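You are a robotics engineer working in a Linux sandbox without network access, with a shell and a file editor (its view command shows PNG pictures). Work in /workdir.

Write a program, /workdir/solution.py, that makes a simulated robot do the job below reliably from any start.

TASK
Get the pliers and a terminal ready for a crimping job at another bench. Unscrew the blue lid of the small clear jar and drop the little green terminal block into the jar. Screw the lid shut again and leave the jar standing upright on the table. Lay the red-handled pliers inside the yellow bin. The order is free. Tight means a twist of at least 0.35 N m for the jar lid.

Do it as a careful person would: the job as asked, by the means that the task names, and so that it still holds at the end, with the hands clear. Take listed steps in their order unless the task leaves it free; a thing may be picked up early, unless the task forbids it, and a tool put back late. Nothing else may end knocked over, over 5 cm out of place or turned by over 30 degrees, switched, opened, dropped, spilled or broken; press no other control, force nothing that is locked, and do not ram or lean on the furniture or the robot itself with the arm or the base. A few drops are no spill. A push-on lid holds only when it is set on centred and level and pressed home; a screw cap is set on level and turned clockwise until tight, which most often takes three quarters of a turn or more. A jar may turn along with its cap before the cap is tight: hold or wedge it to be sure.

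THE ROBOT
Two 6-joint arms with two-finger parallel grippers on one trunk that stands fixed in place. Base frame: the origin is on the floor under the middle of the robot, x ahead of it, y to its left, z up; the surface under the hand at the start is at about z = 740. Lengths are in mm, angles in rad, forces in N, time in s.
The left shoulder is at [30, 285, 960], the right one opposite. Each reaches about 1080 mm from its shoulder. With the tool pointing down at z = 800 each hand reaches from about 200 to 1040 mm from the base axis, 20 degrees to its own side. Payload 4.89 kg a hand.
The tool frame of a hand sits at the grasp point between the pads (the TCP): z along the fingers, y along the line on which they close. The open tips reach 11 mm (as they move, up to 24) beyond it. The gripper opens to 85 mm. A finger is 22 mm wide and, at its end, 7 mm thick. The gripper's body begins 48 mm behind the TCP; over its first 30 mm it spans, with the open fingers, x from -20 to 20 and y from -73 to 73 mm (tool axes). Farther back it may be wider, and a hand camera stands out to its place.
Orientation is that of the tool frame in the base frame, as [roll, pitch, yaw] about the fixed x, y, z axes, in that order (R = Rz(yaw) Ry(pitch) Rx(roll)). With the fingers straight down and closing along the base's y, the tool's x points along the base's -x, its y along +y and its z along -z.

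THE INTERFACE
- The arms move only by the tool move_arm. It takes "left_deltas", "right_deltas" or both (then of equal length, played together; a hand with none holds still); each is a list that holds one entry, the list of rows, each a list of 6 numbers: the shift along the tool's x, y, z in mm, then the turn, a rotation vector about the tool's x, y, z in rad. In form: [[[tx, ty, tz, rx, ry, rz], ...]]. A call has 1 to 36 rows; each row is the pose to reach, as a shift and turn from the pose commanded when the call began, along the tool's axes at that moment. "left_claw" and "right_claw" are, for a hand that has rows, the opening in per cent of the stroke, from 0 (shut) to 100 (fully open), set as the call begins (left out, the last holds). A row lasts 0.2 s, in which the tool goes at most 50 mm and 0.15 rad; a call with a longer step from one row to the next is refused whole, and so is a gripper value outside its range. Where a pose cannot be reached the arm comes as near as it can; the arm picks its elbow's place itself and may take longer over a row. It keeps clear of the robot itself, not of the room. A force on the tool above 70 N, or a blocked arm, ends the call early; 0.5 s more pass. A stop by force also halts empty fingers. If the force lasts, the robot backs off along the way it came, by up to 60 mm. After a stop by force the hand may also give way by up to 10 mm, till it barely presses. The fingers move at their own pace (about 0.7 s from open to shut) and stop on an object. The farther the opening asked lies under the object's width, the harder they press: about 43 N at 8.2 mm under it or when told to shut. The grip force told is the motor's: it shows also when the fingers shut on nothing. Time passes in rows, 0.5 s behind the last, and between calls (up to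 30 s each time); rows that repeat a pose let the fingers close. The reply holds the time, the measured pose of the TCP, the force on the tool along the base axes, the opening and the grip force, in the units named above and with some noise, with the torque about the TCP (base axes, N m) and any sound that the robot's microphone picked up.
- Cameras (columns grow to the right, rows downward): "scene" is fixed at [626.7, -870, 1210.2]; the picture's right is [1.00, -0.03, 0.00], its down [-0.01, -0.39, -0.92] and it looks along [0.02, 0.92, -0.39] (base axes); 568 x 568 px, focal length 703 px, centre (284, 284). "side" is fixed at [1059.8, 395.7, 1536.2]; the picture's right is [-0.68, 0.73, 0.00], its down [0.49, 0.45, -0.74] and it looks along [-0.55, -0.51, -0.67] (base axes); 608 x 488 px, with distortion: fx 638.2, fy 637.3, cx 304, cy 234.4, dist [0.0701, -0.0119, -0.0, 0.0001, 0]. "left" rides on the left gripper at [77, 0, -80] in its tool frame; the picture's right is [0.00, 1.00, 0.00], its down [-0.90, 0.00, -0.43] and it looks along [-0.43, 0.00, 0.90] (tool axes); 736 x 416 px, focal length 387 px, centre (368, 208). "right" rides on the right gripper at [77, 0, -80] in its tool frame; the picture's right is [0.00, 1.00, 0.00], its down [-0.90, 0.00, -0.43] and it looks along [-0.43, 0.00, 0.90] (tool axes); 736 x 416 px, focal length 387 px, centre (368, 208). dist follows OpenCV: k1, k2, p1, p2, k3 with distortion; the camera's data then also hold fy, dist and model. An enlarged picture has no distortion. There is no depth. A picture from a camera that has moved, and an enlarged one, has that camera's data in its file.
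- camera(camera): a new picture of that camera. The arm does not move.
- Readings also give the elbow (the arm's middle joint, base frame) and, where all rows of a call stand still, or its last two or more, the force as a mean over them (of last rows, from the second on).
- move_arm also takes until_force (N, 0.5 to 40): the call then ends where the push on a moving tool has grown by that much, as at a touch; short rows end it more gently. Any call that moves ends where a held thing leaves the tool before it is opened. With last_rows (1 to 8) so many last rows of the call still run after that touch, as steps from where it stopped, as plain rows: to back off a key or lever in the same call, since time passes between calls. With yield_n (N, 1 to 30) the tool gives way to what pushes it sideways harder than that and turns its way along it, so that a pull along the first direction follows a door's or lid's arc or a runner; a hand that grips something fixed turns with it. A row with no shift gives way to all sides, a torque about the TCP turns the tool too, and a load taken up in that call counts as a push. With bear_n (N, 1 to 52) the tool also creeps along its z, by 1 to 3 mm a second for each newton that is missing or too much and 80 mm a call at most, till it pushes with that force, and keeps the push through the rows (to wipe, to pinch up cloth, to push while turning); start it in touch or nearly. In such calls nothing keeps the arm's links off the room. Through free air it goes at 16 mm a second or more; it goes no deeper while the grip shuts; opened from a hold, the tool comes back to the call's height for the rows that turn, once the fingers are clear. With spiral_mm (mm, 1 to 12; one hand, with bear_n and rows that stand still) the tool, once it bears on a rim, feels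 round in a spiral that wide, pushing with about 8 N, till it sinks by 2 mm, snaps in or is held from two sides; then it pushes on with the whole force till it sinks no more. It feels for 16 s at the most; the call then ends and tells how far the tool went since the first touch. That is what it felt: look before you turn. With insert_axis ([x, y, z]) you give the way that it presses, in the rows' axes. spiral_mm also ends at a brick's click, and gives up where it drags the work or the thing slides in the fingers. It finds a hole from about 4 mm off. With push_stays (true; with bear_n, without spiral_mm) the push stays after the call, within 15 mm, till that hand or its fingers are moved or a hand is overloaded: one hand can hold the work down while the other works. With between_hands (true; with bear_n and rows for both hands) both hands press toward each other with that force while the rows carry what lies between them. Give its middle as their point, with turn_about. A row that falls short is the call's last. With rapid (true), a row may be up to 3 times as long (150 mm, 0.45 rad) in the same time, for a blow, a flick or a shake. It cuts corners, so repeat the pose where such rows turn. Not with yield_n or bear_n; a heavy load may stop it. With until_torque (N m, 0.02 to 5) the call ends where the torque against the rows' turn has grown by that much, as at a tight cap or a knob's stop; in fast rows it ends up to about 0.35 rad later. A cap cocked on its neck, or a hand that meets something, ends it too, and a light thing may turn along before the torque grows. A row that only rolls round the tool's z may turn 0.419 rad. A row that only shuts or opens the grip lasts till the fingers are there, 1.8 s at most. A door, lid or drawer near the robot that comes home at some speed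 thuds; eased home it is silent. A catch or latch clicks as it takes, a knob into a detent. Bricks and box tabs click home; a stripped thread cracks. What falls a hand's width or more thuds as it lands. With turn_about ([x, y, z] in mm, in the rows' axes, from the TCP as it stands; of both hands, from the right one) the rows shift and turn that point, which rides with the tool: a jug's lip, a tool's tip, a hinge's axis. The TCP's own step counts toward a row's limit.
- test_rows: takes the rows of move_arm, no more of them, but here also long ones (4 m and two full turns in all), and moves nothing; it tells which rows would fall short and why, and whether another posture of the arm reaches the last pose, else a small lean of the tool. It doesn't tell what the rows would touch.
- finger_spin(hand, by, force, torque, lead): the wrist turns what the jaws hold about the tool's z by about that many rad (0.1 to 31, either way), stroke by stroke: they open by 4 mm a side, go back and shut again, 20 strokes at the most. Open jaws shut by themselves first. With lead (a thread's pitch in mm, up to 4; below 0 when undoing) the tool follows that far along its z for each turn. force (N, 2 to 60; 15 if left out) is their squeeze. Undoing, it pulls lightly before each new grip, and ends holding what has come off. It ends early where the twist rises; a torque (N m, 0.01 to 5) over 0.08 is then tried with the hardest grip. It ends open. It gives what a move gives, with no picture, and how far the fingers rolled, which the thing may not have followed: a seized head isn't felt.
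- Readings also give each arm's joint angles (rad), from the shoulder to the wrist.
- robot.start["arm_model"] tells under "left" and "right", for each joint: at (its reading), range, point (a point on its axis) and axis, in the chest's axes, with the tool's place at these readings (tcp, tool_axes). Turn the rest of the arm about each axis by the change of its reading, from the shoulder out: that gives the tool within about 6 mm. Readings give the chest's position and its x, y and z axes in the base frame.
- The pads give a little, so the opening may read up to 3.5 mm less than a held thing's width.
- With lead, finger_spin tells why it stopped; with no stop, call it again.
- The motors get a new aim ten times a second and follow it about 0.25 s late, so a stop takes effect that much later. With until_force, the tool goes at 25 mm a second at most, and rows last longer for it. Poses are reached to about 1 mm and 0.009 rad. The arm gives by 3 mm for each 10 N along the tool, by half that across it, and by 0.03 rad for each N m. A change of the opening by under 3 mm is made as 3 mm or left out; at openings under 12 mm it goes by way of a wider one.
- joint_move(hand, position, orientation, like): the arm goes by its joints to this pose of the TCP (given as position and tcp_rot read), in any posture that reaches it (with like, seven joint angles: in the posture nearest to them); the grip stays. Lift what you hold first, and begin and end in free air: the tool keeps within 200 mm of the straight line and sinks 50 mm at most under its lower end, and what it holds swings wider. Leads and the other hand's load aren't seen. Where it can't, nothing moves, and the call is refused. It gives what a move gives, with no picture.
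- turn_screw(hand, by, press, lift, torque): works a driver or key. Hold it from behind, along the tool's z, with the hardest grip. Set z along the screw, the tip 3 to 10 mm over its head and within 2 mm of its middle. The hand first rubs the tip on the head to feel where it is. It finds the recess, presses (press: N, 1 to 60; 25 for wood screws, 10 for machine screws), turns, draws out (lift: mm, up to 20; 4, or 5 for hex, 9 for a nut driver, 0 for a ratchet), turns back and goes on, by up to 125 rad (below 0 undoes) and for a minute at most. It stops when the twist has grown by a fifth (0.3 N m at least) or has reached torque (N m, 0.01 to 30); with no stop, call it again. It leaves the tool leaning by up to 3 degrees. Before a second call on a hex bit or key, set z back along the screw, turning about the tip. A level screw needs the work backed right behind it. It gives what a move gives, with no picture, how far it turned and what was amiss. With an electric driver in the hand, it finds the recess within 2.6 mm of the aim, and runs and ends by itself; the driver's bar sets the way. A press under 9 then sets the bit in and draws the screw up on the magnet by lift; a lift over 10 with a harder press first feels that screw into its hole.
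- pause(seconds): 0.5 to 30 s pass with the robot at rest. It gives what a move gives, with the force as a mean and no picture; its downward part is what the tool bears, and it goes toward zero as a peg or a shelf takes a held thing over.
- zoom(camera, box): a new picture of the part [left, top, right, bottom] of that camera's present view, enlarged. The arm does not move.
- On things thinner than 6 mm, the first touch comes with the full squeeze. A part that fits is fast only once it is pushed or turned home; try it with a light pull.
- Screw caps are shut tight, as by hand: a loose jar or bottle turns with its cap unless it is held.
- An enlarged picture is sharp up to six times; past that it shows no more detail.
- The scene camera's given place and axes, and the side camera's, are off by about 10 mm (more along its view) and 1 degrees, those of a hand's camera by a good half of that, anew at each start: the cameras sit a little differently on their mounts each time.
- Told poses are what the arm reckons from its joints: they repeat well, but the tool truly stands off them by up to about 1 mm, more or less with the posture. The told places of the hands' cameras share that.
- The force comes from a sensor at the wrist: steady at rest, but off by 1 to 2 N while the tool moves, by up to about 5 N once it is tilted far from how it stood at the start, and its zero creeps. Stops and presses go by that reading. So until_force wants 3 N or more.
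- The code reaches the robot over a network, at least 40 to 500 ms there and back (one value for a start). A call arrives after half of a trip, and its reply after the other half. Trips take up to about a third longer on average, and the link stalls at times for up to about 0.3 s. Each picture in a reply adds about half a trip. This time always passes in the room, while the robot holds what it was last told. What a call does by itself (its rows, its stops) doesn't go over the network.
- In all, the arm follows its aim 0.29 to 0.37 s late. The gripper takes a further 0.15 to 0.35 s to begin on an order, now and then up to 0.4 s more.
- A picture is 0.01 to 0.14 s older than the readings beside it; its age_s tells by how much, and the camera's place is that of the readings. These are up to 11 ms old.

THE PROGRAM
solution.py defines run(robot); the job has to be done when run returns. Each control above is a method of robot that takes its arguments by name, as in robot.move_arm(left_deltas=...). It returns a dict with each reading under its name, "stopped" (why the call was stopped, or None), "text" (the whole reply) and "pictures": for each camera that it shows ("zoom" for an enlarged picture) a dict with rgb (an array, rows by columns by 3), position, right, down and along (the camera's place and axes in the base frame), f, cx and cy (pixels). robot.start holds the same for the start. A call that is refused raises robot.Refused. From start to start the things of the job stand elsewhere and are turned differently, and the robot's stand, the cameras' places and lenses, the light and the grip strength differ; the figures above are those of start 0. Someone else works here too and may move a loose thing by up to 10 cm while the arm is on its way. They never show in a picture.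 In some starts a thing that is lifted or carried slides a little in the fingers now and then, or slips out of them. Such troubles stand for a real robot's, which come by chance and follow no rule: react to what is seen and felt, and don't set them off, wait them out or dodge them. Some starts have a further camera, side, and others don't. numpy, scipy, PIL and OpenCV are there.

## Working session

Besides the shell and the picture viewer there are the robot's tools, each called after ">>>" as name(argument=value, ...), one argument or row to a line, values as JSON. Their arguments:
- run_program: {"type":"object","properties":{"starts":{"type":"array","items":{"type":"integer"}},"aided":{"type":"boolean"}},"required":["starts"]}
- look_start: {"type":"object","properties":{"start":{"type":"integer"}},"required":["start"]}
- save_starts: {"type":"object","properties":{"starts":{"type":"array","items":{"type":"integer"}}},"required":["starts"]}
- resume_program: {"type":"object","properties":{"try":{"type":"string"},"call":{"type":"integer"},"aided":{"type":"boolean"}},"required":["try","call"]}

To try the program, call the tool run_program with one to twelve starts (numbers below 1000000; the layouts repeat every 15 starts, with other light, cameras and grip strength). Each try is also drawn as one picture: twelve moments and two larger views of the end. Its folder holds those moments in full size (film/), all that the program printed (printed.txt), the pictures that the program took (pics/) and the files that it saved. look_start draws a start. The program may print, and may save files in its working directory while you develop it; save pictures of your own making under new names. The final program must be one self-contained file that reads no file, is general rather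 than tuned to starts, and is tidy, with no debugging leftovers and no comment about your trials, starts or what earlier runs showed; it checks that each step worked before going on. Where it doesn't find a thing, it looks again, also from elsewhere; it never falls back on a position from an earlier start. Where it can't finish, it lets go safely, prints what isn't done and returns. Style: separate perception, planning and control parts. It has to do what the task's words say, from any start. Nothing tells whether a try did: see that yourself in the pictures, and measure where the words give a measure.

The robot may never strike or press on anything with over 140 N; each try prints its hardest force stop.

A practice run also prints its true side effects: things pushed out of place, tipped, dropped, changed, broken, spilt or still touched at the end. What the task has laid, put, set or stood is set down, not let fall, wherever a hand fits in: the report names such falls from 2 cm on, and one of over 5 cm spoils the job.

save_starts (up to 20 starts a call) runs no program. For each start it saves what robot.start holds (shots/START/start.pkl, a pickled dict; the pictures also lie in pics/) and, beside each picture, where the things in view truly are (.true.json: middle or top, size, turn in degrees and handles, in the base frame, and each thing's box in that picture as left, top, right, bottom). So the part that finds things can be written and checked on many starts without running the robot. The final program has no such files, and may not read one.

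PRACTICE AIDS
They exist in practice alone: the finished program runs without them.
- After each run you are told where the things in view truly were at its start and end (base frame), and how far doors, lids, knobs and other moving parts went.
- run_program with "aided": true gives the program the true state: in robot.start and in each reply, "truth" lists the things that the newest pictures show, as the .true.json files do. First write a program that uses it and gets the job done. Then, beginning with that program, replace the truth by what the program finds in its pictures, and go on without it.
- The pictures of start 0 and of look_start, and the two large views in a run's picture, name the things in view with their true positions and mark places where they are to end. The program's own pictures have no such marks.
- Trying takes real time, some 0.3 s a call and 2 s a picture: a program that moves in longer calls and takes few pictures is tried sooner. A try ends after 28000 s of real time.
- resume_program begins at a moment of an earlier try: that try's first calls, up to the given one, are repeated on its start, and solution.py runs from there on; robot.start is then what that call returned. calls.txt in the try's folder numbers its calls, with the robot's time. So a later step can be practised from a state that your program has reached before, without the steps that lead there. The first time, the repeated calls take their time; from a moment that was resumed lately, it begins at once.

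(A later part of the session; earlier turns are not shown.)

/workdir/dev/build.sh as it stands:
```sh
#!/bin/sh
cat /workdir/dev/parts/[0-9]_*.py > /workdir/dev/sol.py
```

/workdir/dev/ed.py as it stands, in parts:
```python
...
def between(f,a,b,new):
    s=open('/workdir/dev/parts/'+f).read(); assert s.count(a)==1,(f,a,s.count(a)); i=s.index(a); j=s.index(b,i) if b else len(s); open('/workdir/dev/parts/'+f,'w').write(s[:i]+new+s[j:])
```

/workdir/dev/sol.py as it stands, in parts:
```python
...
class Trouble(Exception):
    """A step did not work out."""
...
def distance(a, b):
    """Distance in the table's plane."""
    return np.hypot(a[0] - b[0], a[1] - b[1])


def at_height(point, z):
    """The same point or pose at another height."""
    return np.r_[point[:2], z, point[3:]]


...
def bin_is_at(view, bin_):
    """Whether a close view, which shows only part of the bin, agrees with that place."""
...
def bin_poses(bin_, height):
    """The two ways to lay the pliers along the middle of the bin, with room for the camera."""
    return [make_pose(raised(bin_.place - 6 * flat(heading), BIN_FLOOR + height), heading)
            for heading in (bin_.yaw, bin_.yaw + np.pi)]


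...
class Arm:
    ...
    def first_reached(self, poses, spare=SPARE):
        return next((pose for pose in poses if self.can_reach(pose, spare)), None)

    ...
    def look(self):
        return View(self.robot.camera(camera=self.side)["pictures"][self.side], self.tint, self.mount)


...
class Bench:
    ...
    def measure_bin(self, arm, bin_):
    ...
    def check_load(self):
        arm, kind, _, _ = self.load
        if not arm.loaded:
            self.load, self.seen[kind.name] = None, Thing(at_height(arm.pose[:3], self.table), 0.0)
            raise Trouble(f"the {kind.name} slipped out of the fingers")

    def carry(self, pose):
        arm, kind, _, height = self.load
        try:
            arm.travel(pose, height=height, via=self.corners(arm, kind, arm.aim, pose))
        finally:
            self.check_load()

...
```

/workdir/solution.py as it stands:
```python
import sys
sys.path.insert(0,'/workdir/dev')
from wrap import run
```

View /workdir/dev/b.png

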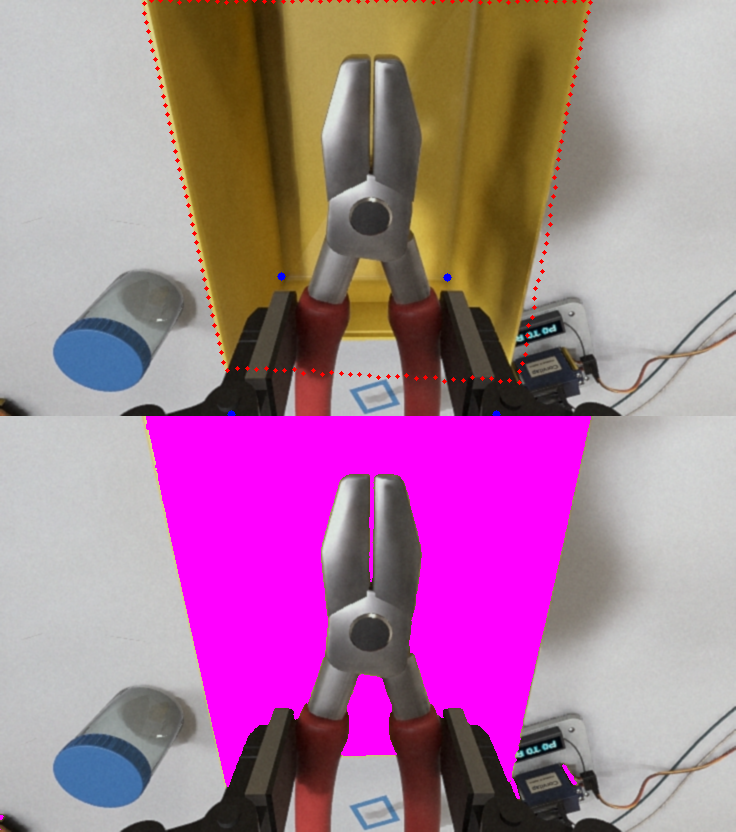

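```bash
cd /workdir/dev; cat > e.py <<'E'
from ed import *
between(T,'''        bench = self.bench
        for _ in range(3):
            pose = arm.first_reached(bin_poses(bench.seen["bin"], height))''','''        raise Trouble("the bin is not where it was")''','''        bench, confirmed = self.bench, False
        for _ in range(3):
            bin_ = bench.seen["bin"]
            pose = arm.first_reached(bin_poses(bin_, height))
            if pose is None:
                raise Trouble("the bin is out of reach")
            bench.carry(at_height(pose, arm.travel_height))
            if confirmed or bin_is_at(arm.look(), bin_):
                return pose
            try:
                measured = bench.measure_bin(arm, bin_)
            finally:
                bench.check_load()
            if measured:
                bench.seen["bin"], confirmed = measured, distance(measured.place, bin_.place) < 5
''')
E
cat ed.py; python3 e.py; ./build.sh; grep -n "def line_up" -A 24 sol.py
```

```text
H,G,P,L,C,T='0_head.py','1_geometry.py','2_perception.py','3_planning.py','4_control.py','5_task.py'
def sub(f,a,b):
    s=open('/workdir/dev/parts/'+f).read(); assert s.count(a)==1,(f,a,s.count(a)); open('/workdir/dev/parts/'+f,'w').write(s.replace(a,b))
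def between(f,a,b,new):
    s=open('/workdir/dev/parts/'+f).read(); assert s.count(a)==1,(f,a,s.count(a)); i=s.index(a); j=s.index(b,i) if b else len(s); open('/workdir/dev/parts/'+f,'w').write(s[:i]+new+s[j:])
1201:    def line_up(self, arm, height):
1202-        """Carry the pliers over the bin as it stands now; gives the pose that lays them in."""
1203-        bench, confirmed = self.bench, False
1204-        for _ in range(3):
1205-            bin_ = bench.seen["bin"]
1206-            pose = arm.first_reached(bin_poses(bin_, height))
1207-            if pose is None:
1208-                raise Trouble("the bin is out of reach")
1209-            bench.carry(at_height(pose, arm.travel_height))
1210-            if confirmed or bin_is_at(arm.look(), bin_):
1211-                return pose
1212-            try:
1213-                measured = bench.measure_bin(arm, bin_)
1214-            finally:
1215-                bench.check_load()
1216-            if measured:
1217-                bench.seen["bin"], confirmed = measured, distance(measured.place, bin_.place) < 5
1218-        raise Trouble("the bin is not where it was")
1219-
1220-
1221-class JarJob:
1222-    """Open the jar, drop the terminal block in and screw the jar shut."""
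1223-
1224-    def __init__(self, bench):
1225-        self.bench, self.arm = bench, bench.left
```

```bash
cd /workdir; cp dev/sol.py solution.py; cp dev/sol.py dev/sol_v6.py; python3 -c "import solution" && wc -l solution.py; grep -nE "open\(|import |start [0-9]|truth|debug" solution.py
```

```text
1503 solution.py
7:from collections import namedtuple
8:from itertools import islice, product
10:import cv2
11:import numpy as np
12:from scipy.ndimage import map_coordinates
13:from scipy.optimize import least_squares, minimize
14:from scipy.spatial.transform import Rotation
1242:            self.open()
1352:    def open(self):
```

>>> run_program(
  starts=[500,501,502,503,504,505,506,507,508,509,510,511],
)

```text
start 500: the program ran to its end; ended at 423 s after 233 calls; force stops 0; side effects: none; picture: runs/036_start500/film.png
truly, at the start (base frame, mm): parts jar middle [650.0, 50.0, 775.0], turned -90.0 degrees; terminal block middle [715.0, -95.0, 745.0], turned -172.0 degrees; pliers middle [807.0, -215.0, 748.0], turned -94.0 degrees; parts bin middle [515.0, 339.0, 802.0], turned -108.0 degrees; claw boom middle [836.0, 288.0, 826.0], turned to -0.0 degrees (shut -25.0, open 50.0); claw finger middle [825.0, 196.0, 828.0], turned to 17.5 degrees (shut 0.0, open 35.0); claw turntable middle [841.0, 335.0, 815.0], turned to -0.0 degrees (shut -75.0, open 75.0); claw wrist middle [839.0, 235.0, 815.0], turned to 0.0 degrees (shut -75.0, open 75.0); jar lid middle [650.0, 50.0, 807.0], turned -90.0 degrees; claw thumb middle [865.0, 196.0, 828.0], turned to 17.5 degrees (shut 0.0, open 35.0); stripboard middle [725.0, -195.0, 748.0], turned -84.0 degrees
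truly, at the end (base frame, mm): parts jar middle [651.0, 50.0, 775.0], turned -93.0 degrees; terminal block middle [649.0, 50.0, 749.0], turned -27.0 degrees; pliers middle [529.0, 342.0, 752.0], turned 163.0 degrees; parts bin middle [515.0, 339.0, 802.0], turned -108.0 degrees
truly, parts that move: claw boom turns from -25 (shut) to 50 (open) degrees: -0 at the start, -0 to -0 on the way, -0 at the end; claw finger turns from 0 (shut) to 35 (open) degrees: 17.5 at the start, 17.5 to 17.5 on the way, 17.5 at the end; claw turntable turns from -75 (shut) to 75 (open) degrees: -0 at the start, -0 to -0 on the way, -0 at the end; claw wrist turns from -75 (shut) to 75 (open) degrees: 0 at the start, 0 to 0 on the way, 0 at the end; claw thumb turns from 0 (shut) to 35 (open) degrees: 17.5 at the start, 17.5 to 17.5 on the way, 17.5 at the end; tester slider slides from 0 (shut) to 10 (open) mm: -0 at the start, -0 to -0 on the way, -0 at the end
The lid bears a twist of 0.52 N m.
Done: the pliers lie in the bin.
Done: the terminal block is in the jar.
Done: the lid is screwed tight.
Done: the jar stands upright.

start 501: the program ran to its end; ended at 467 s after 258 calls; force stops 0; side effects: none; picture: runs/036_start501/film.png
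truly, at the start (base frame, mm): parts jar middle [700.0, 0.0, 775.0], turned -90.0 degrees; terminal block middle [856.0, -88.0, 745.0], turned -62.0 degrees; pliers middle [865.0, -167.0, 748.0], turned -176.0 degrees; parts bin middle [667.0, 190.0, 802.0], turned -74.0 degrees; jar lid middle [700.0, 0.0, 807.0], turned -90.0 degrees
truly, at the end (base frame, mm): parts jar middle [700.0, -1.0, 775.0], turned -91.0 degrees; terminal block middle [699.0, -1.0, 749.0], turned -36.0 degrees; pliers middle [660.0, 179.0, 752.0], turned 16.0 degrees; parts bin middle [667.0, 190.0, 802.0], turned -74.0 degrees
truly, parts that move: claw finger turns from 0 (shut) to 35 (open) degrees: 17.5 at the start, 17.5 to 17.5 on the way, 17.5 at the end; claw thumb turns from 0 (shut) to 35 (open) degrees: 17.5 at the start, 17.5 to 17.5 on the way, 17.5 at the end; claw wrist turns from -75 (shut) to 75 (open) degrees: 0 at the start, 0 to 0 on the way, 0 at the end; claw boom turns from -25 (shut) to 50 (open) degrees: -0 at the start, -0 to -0 on the way, -0 at the end; claw turntable turns from -75 (shut) to 75 (open) degrees: -0 at the start, -0 to -0 on the way, -0 at the end
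Trouble: the grip missed the terminal block.
The lid bears a twist of 0.59 N m.
Done: the pliers lie in the bin.
Done: the terminal block is in the jar.
Done: the lid is screwed tight.
Done: the jar stands upright.

start 502: the program ran to its end; ended at 512 s after 231 calls; force stops 0; side effects: none; picture: runs/036_start502/film.png
truly, at the start (base frame, mm): parts jar middle [600.0, -50.0, 775.0], turned -90.0 degrees; terminal block middle [688.0, -203.0, 745.0], turned 149.0 degrees; pliers middle [530.0, -294.0, 748.0], turned 138.0 degrees; parts bin middle [520.0, 282.0, 802.0], turned -80.0 degrees; jar lid middle [600.0, -50.0, 807.0], turned -90.0 degrees; stripboard middle [675.0, -295.0, 748.0], turned -84.0 degrees; claw boom middle [786.0, 188.0, 826.0], turned to -0.0 degrees (shut -25.0, open 50.0); claw finger middle [775.0, 96.0, 828.0], turned to 17.5 degrees (shut 0.0, open 35.0); claw turntable middle [791.0, 235.0, 815.0], turned to -0.0 degrees (shut -75.0, open 75.0); claw wrist middle [789.0, 135.0, 815.0], turned to 0.0 degrees (shut -75.0, open 75.0); claw thumb middle [815.0, 96.0, 828.0], turned to 17.5 degrees (shut 0.0, open 35.0)
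truly, at the end (base frame, mm): parts jar middle [600.0, -51.0, 775.0], turned -92.0 degrees; terminal block middle [601.0, -50.0, 749.0], turned 145.0 degrees; pliers middle [511.0, 273.0, 752.0], turned 9.0 degrees; parts bin middle [520.0, 282.0, 802.0], turned -80.0 degrees; tester slider middle [711.0, -557.0, 764.0], slid to -0.0 (shut 0.0, open 10.0); cell tester middle [695.0, -525.0, 755.0], turned -90.0 degrees
truly, parts that move: claw boom turns from -25 (shut) to 50 (open) degrees: -0 at the start, -0 to -0 on the way, -0 at the end; claw finger turns from 0 (shut) to 35 (open) degrees: 17.5 at the start, 17.5 to 17.5 on the way, 17.5 at the end; claw turntable turns from -75 (shut) to 75 (open) degrees: -0 at the start, -0 to -0 on the way, -0 at the end; claw wrist turns from -75 (shut) to 75 (open) degrees: 0 at the start, 0 to 0 on the way, 0 at the end; claw thumb turns from 0 (shut) to 35 (open) degrees: 17.5 at the start, 17.5 to 17.5 on the way, 17.5 at the end; pan knob turns from -150 (shut) to 150 (open) degrees: 0 at the start, 0 to 0 on the way, 0 at the end; roll knob turns from -150 (shut) to 150 (open) degrees: -0 at the start, -0 to -0 on the way, -0 at the end; tilt knob turns from -150 (shut) to 150 (open) degrees: -50 at the start, -50 to -50 on the way, -50 at the end
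The lid bears a twist of 0.50 N m.
Done: the pliers lie in the bin.
Done: the terminal block is in the jar.
Done: the lid is screwed tight.
Done: the jar stands upright.

start 503: the program ran to its end; ended at 465 s after 222 calls; force stops 0; side effects: none; picture: runs/036_start503/film.png
truly, at the start (base frame, mm): parts jar middle [650.0, 0.0, 775.0], turned -90.0 degrees; terminal block middle [748.0, -169.0, 745.0], turned 108.0 degrees; pliers middle [739.0, -347.0, 748.0], turned -174.0 degrees; parts bin middle [577.0, 226.0, 802.0], turned 136.0 degrees; jar lid middle [650.0, 0.0, 807.0], turned -90.0 degrees; claw finger middle [825.0, 146.0, 828.0], turned to 17.5 degrees (shut 0.0, open 35.0); claw boom middle [836.0, 238.0, 826.0], turned to -0.0 degrees (shut -25.0, open 50.0)
truly, at the end (base frame, mm): parts jar middle [649.0, 0.0, 775.0], turned -91.0 degrees; terminal block middle [648.0, 1.0, 749.0], turned 146.0 degrees; pliers middle [577.0, 236.0, 752.0], turned -133.0 degrees; parts bin middle [577.0, 226.0, 802.0], turned 136.0 degrees
truly, parts that move: claw finger turns from 0 (shut) to 35 (open) degrees: 17.5 at the start, 17.5 to 17.5 on the way, 17.5 at the end; claw boom turns from -25 (shut) to 50 (open) degrees: -0 at the start, -0 to -0 on the way, -0 at the end; claw thumb turns from 0 (shut) to 35 (open) degrees: 17.5 at the start, 17.5 to 17.5 on the way, 17.5 at the end; claw wrist turns from -75 (shut) to 75 (open) degrees: 0 at the start, 0 to 0 on the way, 0 at the end; claw turntable turns from -75 (shut) to 75 (open) degrees: -0 at the start, -0 to -0 on the way, -0 at the end; tester slider slides from 0 (shut) to 10 (open) mm: -0 at the start, -0 to -0 on the way, -0 at the end; heater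 switch turns from -12 (shut) to 12 (open) degrees: -12 at the start, -12 to -12 on the way, -12 at the end
The lid bears a twist of 0.59 N m.
Done: the pliers lie in the bin.
Done: the terminal block is in the jar.
Done: the lid is screwed tight.
Done: the jar stands upright.

start 504: the program ran to its end; ended at 549 s after 298 calls; force stops 0; side effects: none; picture: runs/036_start504/film.png
truly, at the start (base frame, mm): parts jar middle [700.0, 50.0, 775.0], turned -90.0 degrees; terminal block middle [896.0, -20.0, 745.0], turned 105.0 degrees; pliers middle [894.0, -113.0, 748.0], turned -3.0 degrees; parts bin middle [650.0, 274.0, 802.0], turned 68.0 degrees; stripboard middle [775.0, -195.0, 748.0], turned -84.0 degrees; jar lid middle [700.0, 50.0, 807.0], turned -90.0 degrees
truly, at the end (base frame, mm): parts jar middle [699.0, 49.0, 775.0], turned -92.0 degrees; terminal block middle [697.0, 49.0, 749.0], turned 147.0 degrees; pliers middle [664.0, 274.0, 752.0], turned 158.0 degrees; parts bin middle [650.0, 274.0, 802.0], turned 68.0 degrees
truly, parts that move: claw finger turns from 0 (shut) to 35 (open) degrees: 17.5 at the start, 17.5 to 17.5 on the way, 17.5 at the end; claw thumb turns from 0 (shut) to 35 (open) degrees: 17.5 at the start, 17.5 to 17.5 on the way, 17.5 at the end; claw wrist turns from -75 (shut) to 75 (open) degrees: 0 at the start, 0 to 0 on the way, 0 at the end; claw boom turns from -25 (shut) to 50 (open) degrees: -0 at the start, -0 to -0 on the way, -0 at the end; claw turntable turns from -75 (shut) to 75 (open) degrees: -0 at the start, -0 to -0 on the way, -0 at the end
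The lid bears a twist of 0.57 N m.
Done: the pliers lie in the bin.
Done: the terminal block is in the jar.
Done: the lid is screwed tight.
Done: the jar stands upright.

start 505: the program ran to its end; ended at 470 s after 261 calls; force stops 0; side effects: none; picture: runs/036_start505/film.png
truly, at the start (base frame, mm): parts jar middle [650.0, 50.0, 775.0], turned -90.0 degrees; terminal block middle [826.0, -20.0, 745.0], turned 0.0 degrees; pliers middle [820.0, -172.0, 748.0], turned -77.0 degrees; parts bin middle [536.0, 370.0, 802.0], turned -170.0 degrees; jar lid middle [650.0, 50.0, 807.0], turned -90.0 degrees; stripboard middle [725.0, -195.0, 748.0], turned -84.0 degrees; claw boom middle [836.0, 288.0, 826.0], turned to -0.0 degrees (shut -25.0, open 50.0); claw finger middle [825.0, 196.0, 828.0], turned to 17.5 degrees (shut 0.0, open 35.0); claw wrist middle [839.0, 235.0, 815.0], turned to 0.0 degrees (shut -75.0, open 75.0); claw turntable middle [841.0, 335.0, 815.0], turned to -0.0 degrees (shut -75.0, open 75.0); claw thumb middle [865.0, 196.0, 828.0], turned to 17.5 degrees (shut 0.0, open 35.0); cell tester middle [745.0, -425.0, 755.0], turned -90.0 degrees; servo claw rig middle [845.0, 335.0, 765.0], turned -90.0 degrees
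truly, at the end (base frame, mm): parts jar middle [651.0, 50.0, 775.0], turned -94.0 degrees; terminal block middle [650.0, 51.0, 749.0], turned -32.0 degrees; pliers middle [545.0, 363.0, 752.0], turned 100.0 degrees; parts bin middle [536.0, 370.0, 802.0], turned -170.0 degrees
truly, parts that move: claw boom turns from -25 (shut) to 50 (open) degrees: -0 at the start, -0 to -0 on the way, -0 at the end; claw finger turns from 0 (shut) to 35 (open) degrees: 17.5 at the start, 17.5 to 17.5 on the way, 17.5 at the end; claw wrist turns from -75 (shut) to 75 (open) degrees: 0 at the start, 0 to 0 on the way, 0 at the end; claw turntable turns from -75 (shut) to 75 (open) degrees: -0 at the start, -0 to -0 on the way, -0 at the end; claw thumb turns from 0 (shut) to 35 (open) degrees: 17.5 at the start, 17.5 to 17.5 on the way, 17.5 at the end; claw knob turns from -150 (shut) to 150 (open) degrees: 0 at the start, 0 to 0 on the way, 0 at the end; tilt knob turns from -150 (shut) to 150 (open) degrees: -50 at the start, -50 to -50 on the way, -50 at the end; roll knob turns from -150 (shut) to 150 (open) degrees: -0 at the start, -0 to -0 on the way, -0 at the end
The lid bears a twist of 0.54 N m.
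Done: the pliers lie in the bin.
Done: the terminal block is in the jar.
Done: the lid is screwed tight.
Done: the jar stands upright.

start 506: the program ran to its end; ended at 486 s after 284 calls; force stops 0; side effects: none; picture: runs/036_start506/film.png
truly, at the start (base frame, mm): parts jar middle [650.0, -50.0, 775.0], turned -90.0 degrees; terminal block middle [701.0, -148.0, 745.0], turned -87.0 degrees; pliers middle [807.0, -316.0, 748.0], turned -94.0 degrees; parts bin middle [569.0, 300.0, 802.0], turned -134.0 degrees; jar lid middle [650.0, -50.0, 807.0], turned -90.0 degrees
truly, at the end (base frame, mm): parts jar middle [650.0, -51.0, 775.0], turned -91.0 degrees; terminal block middle [649.0, -52.0, 749.0], turned -127.0 degrees; pliers middle [558.0, 301.0, 752.0], turned -44.0 degrees; parts bin middle [569.0, 300.0, 802.0], turned -134.0 degrees
truly, parts that move: pan knob turns from -150 (shut) to 150 (open) degrees: 0 at the start, 0 to 0 on the way, 0 at the end; claw finger turns from 0 (shut) to 35 (open) degrees: 17.5 at the start, 17.5 to 17.5 on the way, 17.5 at the end; claw thumb turns from 0 (shut) to 35 (open) degrees: 17.5 at the start, 17.5 to 17.5 on the way, 17.5 at the end; claw wrist turns from -75 (shut) to 75 (open) degrees: 0 at the start, 0 to 0 on the way, 0 at the end; claw boom turns from -25 (shut) to 50 (open) degrees: -0 at the start, -0 to -0 on the way, -0 at the end; claw turntable turns from -75 (shut) to 75 (open) degrees: -0 at the start, -0 to -0 on the way, -0 at the end; claw knob turns from -150 (shut) to 150 (open) degrees: 0 at the start, 0 to 0 on the way, 0 at the end; tilt knob turns from -150 (shut) to 150 (open) degrees: -50 at the start, -50 to -50 on the way, -50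 at the end
Trouble: the terminal block slipped out of the fingers.
Trouble: the grip missed the terminal block.
Trouble: the left hand cannot get at the terminal block.
The lid bears a twist of 0.51 N m.
Done: the pliers lie in the bin.
Done: the terminal block is in the jar.
Done: the lid is screwed tight.
Done: the jar stands upright.

start 507: the program ran to its end; ended at 406 s after 229 calls; force stops 0; side effects: none; picture: runs/036_start507/film.png
truly, at the start (base frame, mm): parts jar middle [650.0, -50.0, 775.0], turned -90.0 degrees; terminal block middle [828.0, -172.0, 745.0], turned 123.0 degrees; pliers middle [642.0, -222.0, 748.0], turned 91.0 degrees; parts bin middle [572.0, 322.0, 802.0], turned 55.0 degrees; jar lid middle [650.0, -50.0, 807.0], turned -90.0 degrees; claw boom middle [836.0, 188.0, 826.0], turned to -0.0 degrees (shut -25.0, open 50.0)
truly, at the end (base frame, mm): parts jar middle [650.0, -51.0, 775.0], turned -92.0 degrees; terminal block middle [649.0, -51.0, 749.0], turned 143.0 degrees; pliers middle [584.0, 322.0, 752.0], turned 145.0 degrees; parts bin middle [572.0, 322.0, 802.0], turned 55.0 degrees
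truly, parts that move: claw boom turns from -25 (shut) to 50 (open) degrees: -0 at the start, -0 to -0 on the way, -0 at the end; claw finger turns from 0 (shut) to 35 (open) degrees: 17.5 at the start, 17.5 to 17.5 on the way, 17.5 at the end; claw thumb turns from 0 (shut) to 35 (open) degrees: 17.5 at the start, 17.5 to 17.5 on the way, 17.5 at the end; claw wrist turns from -75 (shut) to 75 (open) degrees: 0 at the start, 0 to 0 on the way, 0 at the end; claw turntable turns from -75 (shut) to 75 (open) degrees: -0 at the start, -0 to -0 on the way, -0 at the end
The lid bears a twist of 0.58 N m.
Done: the pliers lie in the bin.
Done: the terminal block is in the jar.
Done: the lid is screwed tight.
Done: the jar stands upright.

start 508: the program ran to its end; ended at 436 s after 236 calls; force stops 0; side effects: none; picture: runs/036_start508/film.png
truly, at the start (base frame, mm): parts jar middle [700.0, 50.0, 775.0], turned -90.0 degrees; terminal block middle [876.0, -135.0, 745.0], turned -54.0 degrees; pliers middle [674.0, -210.0, 748.0], turned 116.0 degrees; parts bin middle [619.0, 275.0, 802.0], turned -45.0 degrees; claw boom middle [886.0, 288.0, 826.0], turned to -0.0 degrees (shut -25.0, open 50.0); claw turntable middle [891.0, 335.0, 815.0], turned to -0.0 degrees (shut -75.0, open 75.0); claw finger middle [875.0, 196.0, 828.0], turned to 17.5 degrees (shut 0.0, open 35.0); claw wrist middle [889.0, 235.0, 815.0], turned to 0.0 degrees (shut -75.0, open 75.0); claw thumb middle [915.0, 196.0, 828.0], turned to 17.5 degrees (shut 0.0, open 35.0); jar lid middle [700.0, 50.0, 807.0], turned -90.0 degrees; servo claw rig middle [895.0, 335.0, 765.0], turned -90.0 degrees; servo lead rig plug middle [916.0, 387.0, 762.0], turned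 -90.0 degrees
truly, at the end (base frame, mm): parts jar middle [701.0, 49.0, 775.0], turned -92.0 degrees; terminal block middle [699.0, 49.0, 749.0], turned -33.0 degrees; pliers middle [617.0, 262.0, 752.0], turned 45.0 degrees; parts bin middle [619.0, 275.0, 802.0], turned -45.0 degrees
truly, parts that move: claw boom turns from -25 (shut) to 50 (open) degrees: -0 at the start, -0 to -0 on the way, -0 at the end; claw turntable turns from -75 (shut) to 75 (open) degrees: -0 at the start, -0 to -0 on the way, -0 at the end; claw finger turns from 0 (shut) to 35 (open) degrees: 17.5 at the start, 17.5 to 17.5 on the way, 17.5 at the end; claw wrist turns from -75 (shut) to 75 (open) degrees: 0 at the start, 0 to 0 on the way, 0 at the end; claw thumb turns from 0 (shut) to 35 (open) degrees: 17.5 at the start, 17.5 to 17.5 on the way, 17.5 at the end; tester slider slides from 0 (shut) to 10 (open) mm: -0 at the start, -0 to -0 on the way, -0 at the end
The lid bears a twist of 0.59 N m.
Done: the pliers lie in the bin.
Done: the terminal block is in the jar.
Done: the lid is screwed tight.
Done: the jar stands upright.

start 509: the program ran to its end; ended at 462 s after 259 calls; force stops 0; side effects: none; picture: runs/036_start509/film.png
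truly, at the start (base frame, mm): parts jar middle [600.0, 50.0, 775.0], turned -90.0 degrees; terminal block middle [771.0, -15.0, 745.0], turned 179.0 degrees; pliers middle [653.0, -329.0, 748.0], turned -170.0 degrees; parts bin middle [471.0, 516.0, 802.0], turned 123.0 degrees; claw turntable middle [791.0, 335.0, 815.0], turned to -0.0 degrees (shut -75.0, open 75.0); claw boom middle [786.0, 288.0, 826.0], turned to -0.0 degrees (shut -25.0, open 50.0); jar lid middle [600.0, 50.0, 807.0], turned -90.0 degrees; claw knob middle [733.0, 644.0, 769.0], turned to 0.0 degrees (shut -150.0, open 150.0); tilt knob middle [713.0, 669.0, 769.0], turned to -50.0 degrees (shut -150.0, open 150.0); roll knob middle [694.0, 694.0, 769.0], turned to -0.0 degrees (shut -150.0, open 150.0); claw wrist middle [789.0, 235.0, 815.0], turned to 0.0 degrees (shut -75.0, open 75.0); servo lead rig plug middle [816.0, 387.0, 762.0], turned -90.0 degrees; servo claw rig middle [795.0, 335.0, 765.0], turned -90.0 degrees; pan knob middle [674.0, 719.0, 769.0], turned to 0.0 degrees (shut -150.0, open 150.0); claw finger middle [775.0, 196.0, 828.0], turned to 17.5 degrees (shut 0.0, open 35.0); knob board middle [722.0, 687.0, 760.0], turned -52.0 degrees
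truly, at the end (base frame, mm): parts jar middle [601.0, 50.0, 775.0], turned -92.0 degrees; terminal block middle [600.0, 51.0, 749.0], turned 152.0 degrees; pliers middle [475.0, 527.0, 752.0], turned -147.0 degrees; parts bin middle [471.0, 516.0, 802.0], turned 123.0 degrees; tester slider middle [711.0, -457.0, 764.0], slid to -0.0 (shut 0.0, open 10.0)
truly, parts that move: claw turntable turns from -75 (shut) to 75 (open) degrees: -0 at the start, -0 to -0 on the way, -0 at the end; claw boom turns from -25 (shut) to 50 (open) degrees: -0 at the start, -0 to -0 on the way, -0 at the end; claw knob turns from -150 (shut) to 150 (open) degrees: 0 at the start, 0 to 0 on the way, 0 at the end; tilt knob turns from -150 (shut) to 150 (open) degrees: -50 at the start, -50 to -50 on the way, -50 at the end; roll knob turns from -150 (shut) to 150 (open) degrees: -0 at the start, -0 to -0 on the way, -0 at the end; claw wrist turns from -75 (shut) to 75 (open) degrees: 0 at the start, 0 to 0 on the way, 0 at the end; pan knob turns from -150 (shut) to 150 (open) degrees: 0 at the start, 0 to 0 on the way, 0 at the end; claw finger turns from 0 (shut) to 35 (open) degrees: 17.5 at the start, 17.5 to 17.5 on the way, 17.5 at the end
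The lid bears a twist of 0.51 N m.
Done: the pliers lie in the bin.
Done: the terminal block is in the jar.
Done: the lid is screwed tight.
Done: the jar stands upright.

start 510: the program ran to its end; ended at 514 s after 247 calls; force stops 0; side effects: none; picture: runs/036_start510/film.png
truly, at the start (base frame, mm): parts jar middle [650.0, 0.0, 775.0], turned -90.0 degrees; terminal block middle [755.0, -163.0, 745.0], turned 156.0 degrees; pliers middle [807.0, -266.0, 748.0], turned -94.0 degrees; parts bin middle [607.0, 185.0, 802.0], turned 95.0 degrees; stripboard middle [725.0, -245.0, 748.0], turned -84.0 degrees; jar lid middle [650.0, 0.0, 807.0], turned -90.0 degrees; claw finger middle [825.0, 146.0, 828.0], turned to 17.5 degrees (shut 0.0, open 35.0); claw boom middle [836.0, 238.0, 826.0], turned to -0.0 degrees (shut -25.0, open 50.0); cell tester middle [745.0, -475.0, 755.0], turned -90.0 degrees; claw wrist middle [839.0, 185.0, 815.0], turned to 0.0 degrees (shut -75.0, open 75.0); tester slider middle [761.0, -507.0, 764.0], slid to -0.0 (shut 0.0, open 10.0); claw turntable middle [841.0, 285.0, 815.0], turned to -0.0 degrees (shut -75.0, open 75.0); claw thumb middle [865.0, 146.0, 828.0], turned to 17.5 degrees (shut 0.0, open 35.0); flux pen middle [835.0, -456.0, 746.0], turned -97.0 degrees; soldering iron middle [910.0, -395.0, 770.0], turned -90.0 degrees
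truly, at the end (base frame, mm): parts jar middle [650.0, -1.0, 775.0], turned -92.0 degrees; terminal block middle [650.0, -1.0, 749.0], turned 146.0 degrees; pliers middle [618.0, 193.0, 752.0], turned -175.0 degrees; parts bin middle [607.0, 185.0, 802.0], turned 95.0 degrees
truly, parts that move: claw finger turns from 0 (shut) to 35 (open) degrees: 17.5 at the start, 17.5 to 17.5 on the way, 17.5 at the end; claw boom turns from -25 (shut) to 50 (open) degrees: -0 at the start, -0 to -0 on the way, -0 at the end; claw wrist turns from -75 (shut) to 75 (open) degrees: 0 at the start, 0 to 0 on the way, 0 at the end; tester slider slides from 0 (shut) to 10 (open) mm: -0 at the start, -0 to -0 on the way, -0 at the end; claw turntable turns from -75 (shut) to 75 (open) degrees: -0 at the start, -0 to -0 on the way, -0 at the end; claw thumb turns from 0 (shut) to 35 (open) degrees: 17.5 at the start, 17.5 to 17.5 on the way, 17.5 at the end
Trouble: the last look does not show the terminal block.
The lid bears a twist of 0.58 N m.
Done: the pliers lie in the bin.
Done: the terminal block is in the jar.
Done: the lid is screwed tight.
Done: the jar stands upright.

start 511: the program ran to its end; ended at 414 s after 230 calls; force stops 0; side effects: none; picture: runs/036_start511/film.png
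truly, at the start (base frame, mm): parts jar middle [650.0, 0.0, 775.0], turned -90.0 degrees; terminal block middle [717.0, -20.0, 745.0], turned 107.0 degrees; pliers middle [803.0, -170.0, 748.0], turned -88.0 degrees; parts bin middle [634.0, 219.0, 802.0], turned 22.0 degrees; stripboard middle [725.0, -245.0, 748.0], turned -84.0 degrees; jar lid middle [650.0, 0.0, 807.0], turned -90.0 degrees; cell tester middle [745.0, -475.0, 755.0], turned -90.0 degrees; tester slider middle [761.0, -507.0, 764.0], slid to -0.0 (shut 0.0, open 10.0); claw boom middle [836.0, 238.0, 826.0], turned to -0.0 degrees (shut -25.0, open 50.0); claw turntable middle [841.0, 285.0, 815.0], turned to -0.0 degrees (shut -75.0, open 75.0)
truly, at the end (base frame, mm): parts jar middle [652.0, 0.0, 775.0], turned -92.0 degrees; terminal block middle [651.0, -1.0, 749.0], turned 152.0 degrees; pliers middle [625.0, 225.0, 752.0], turned -68.0 degrees; parts bin middle [634.0, 219.0, 802.0], turned 22.0 degrees
truly, parts that move: tester slider slides from 0 (shut) to 10 (open) mm: -0 at the start, -0 to -0 on the way, -0 at the end; claw boom turns from -25 (shut) to 50 (open) degrees: -0 at the start, -0 to -0 on the way, -0 at the end; claw turntable turns from -75 (shut) to 75 (open) degrees: -0 at the start, -0 to -0 on the way, -0 at the end; claw finger turns from 0 (shut) to 35 (open) degrees: 17.5 at the start, 17.5 to 17.5 on the way, 17.5 at the end; claw thumb turns from 0 (shut) to 35 (open) degrees: 17.5 at the start, 17.5 to 17.5 on the way, 17.5 at the end; claw wrist turns from -75 (shut) to 75 (open) degrees: 0 at the start, 0 to 0 on the way, 0 at the end
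The lid bears a twist of 0.56 N m.
Done: the pliers lie in the bin.
Done: the terminal block is in the jar.
Done: the lid is screwed tight.
Done: the jar stands upright.
```

View /workdir/runs/036_start506/film.png

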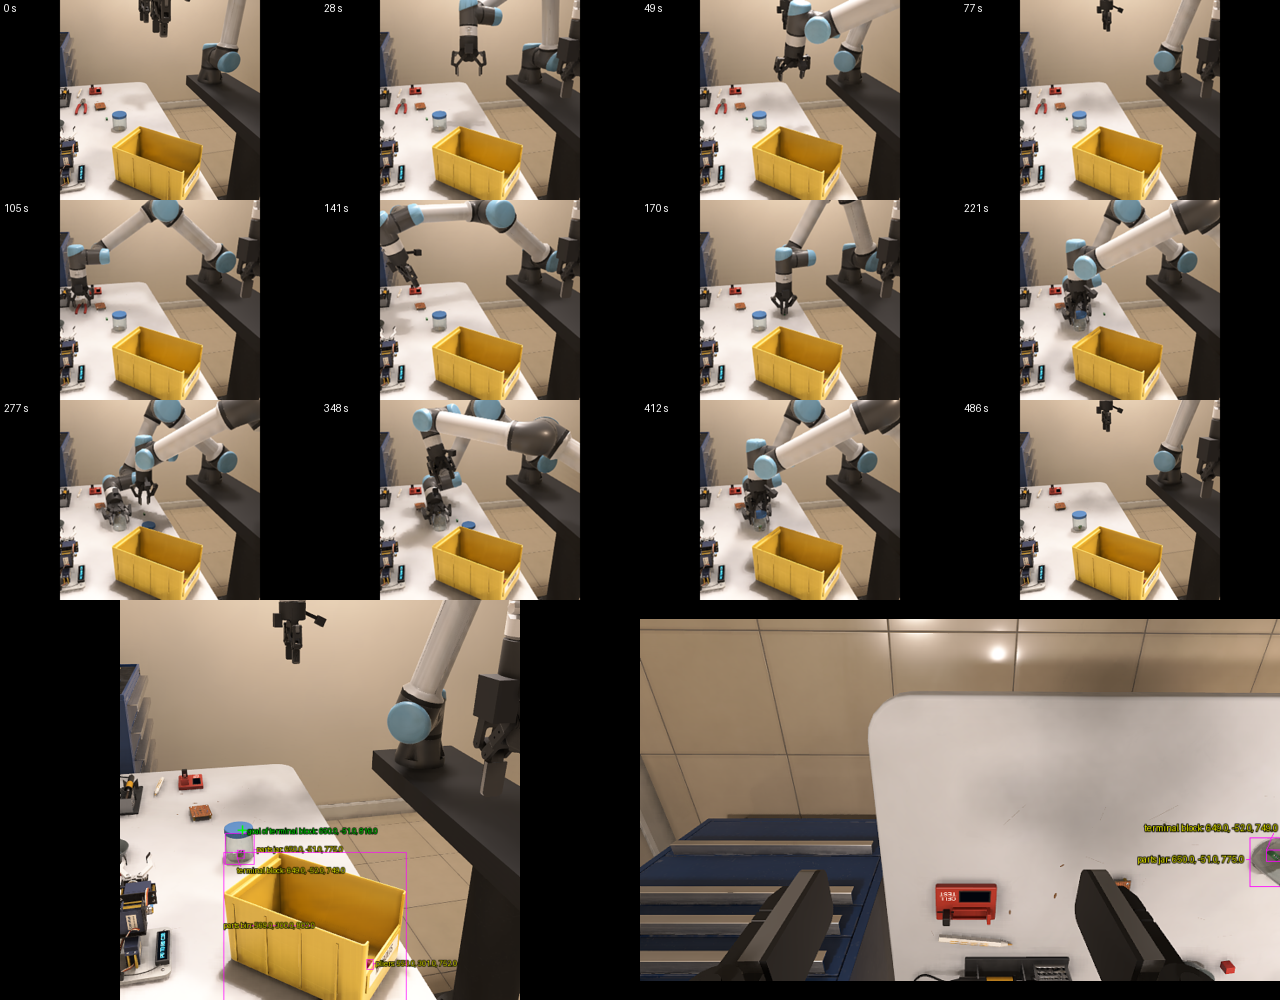

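```bash
cd /workdir; ls runs/036_start506 runs/036_start506/film; cat runs/036_start506/printed.txt; python3 - <<'E'
import glob,cv2,numpy as np
tiles=[]
for s in range(500,512):
    F=sorted(glob.glob(f'runs/036_start{s}/pics/*_right.png'),key=lambda f:int(f.split('/')[-1].split('_')[0]))
    im=cv2.imread(F[-1]); im=cv2.resize(im,None,fx=0.66,fy=0.66,interpolation=cv2.INTER_AREA)
    cv2.putText(im,str(s),(5,20),0,0.7,(0,0,255),2); tiles.append(im)
cv2.imwrite('dev/end_jars_036.png',np.vstack([np.hstack(tiles[i:i+3]) for i in range(0,12,3)]))
E
```

```text
runs/036_start506:
calls.txt
film
film.png
pics
printed.txt
solution.py

runs/036_start506/film:
00_0s.png
01_28s.png
02_49s.png
03_77s.png
04_105s.png
05_141s.png
06_170s.png
07_221s.png
08_277s.png
09_348s.png
10_412s.png
11_486s.png
Trouble: the terminal block slipped out of the fingers.
Trouble: the grip missed the terminal block.
Trouble: the left hand cannot get at the terminal block.
The lid bears a twist of 0.51 N m.
Done: the pliers lie in the bin.
Done: the terminal block is in the jar.
Done: the lid is screwed tight.
Done: the jar stands upright.
```

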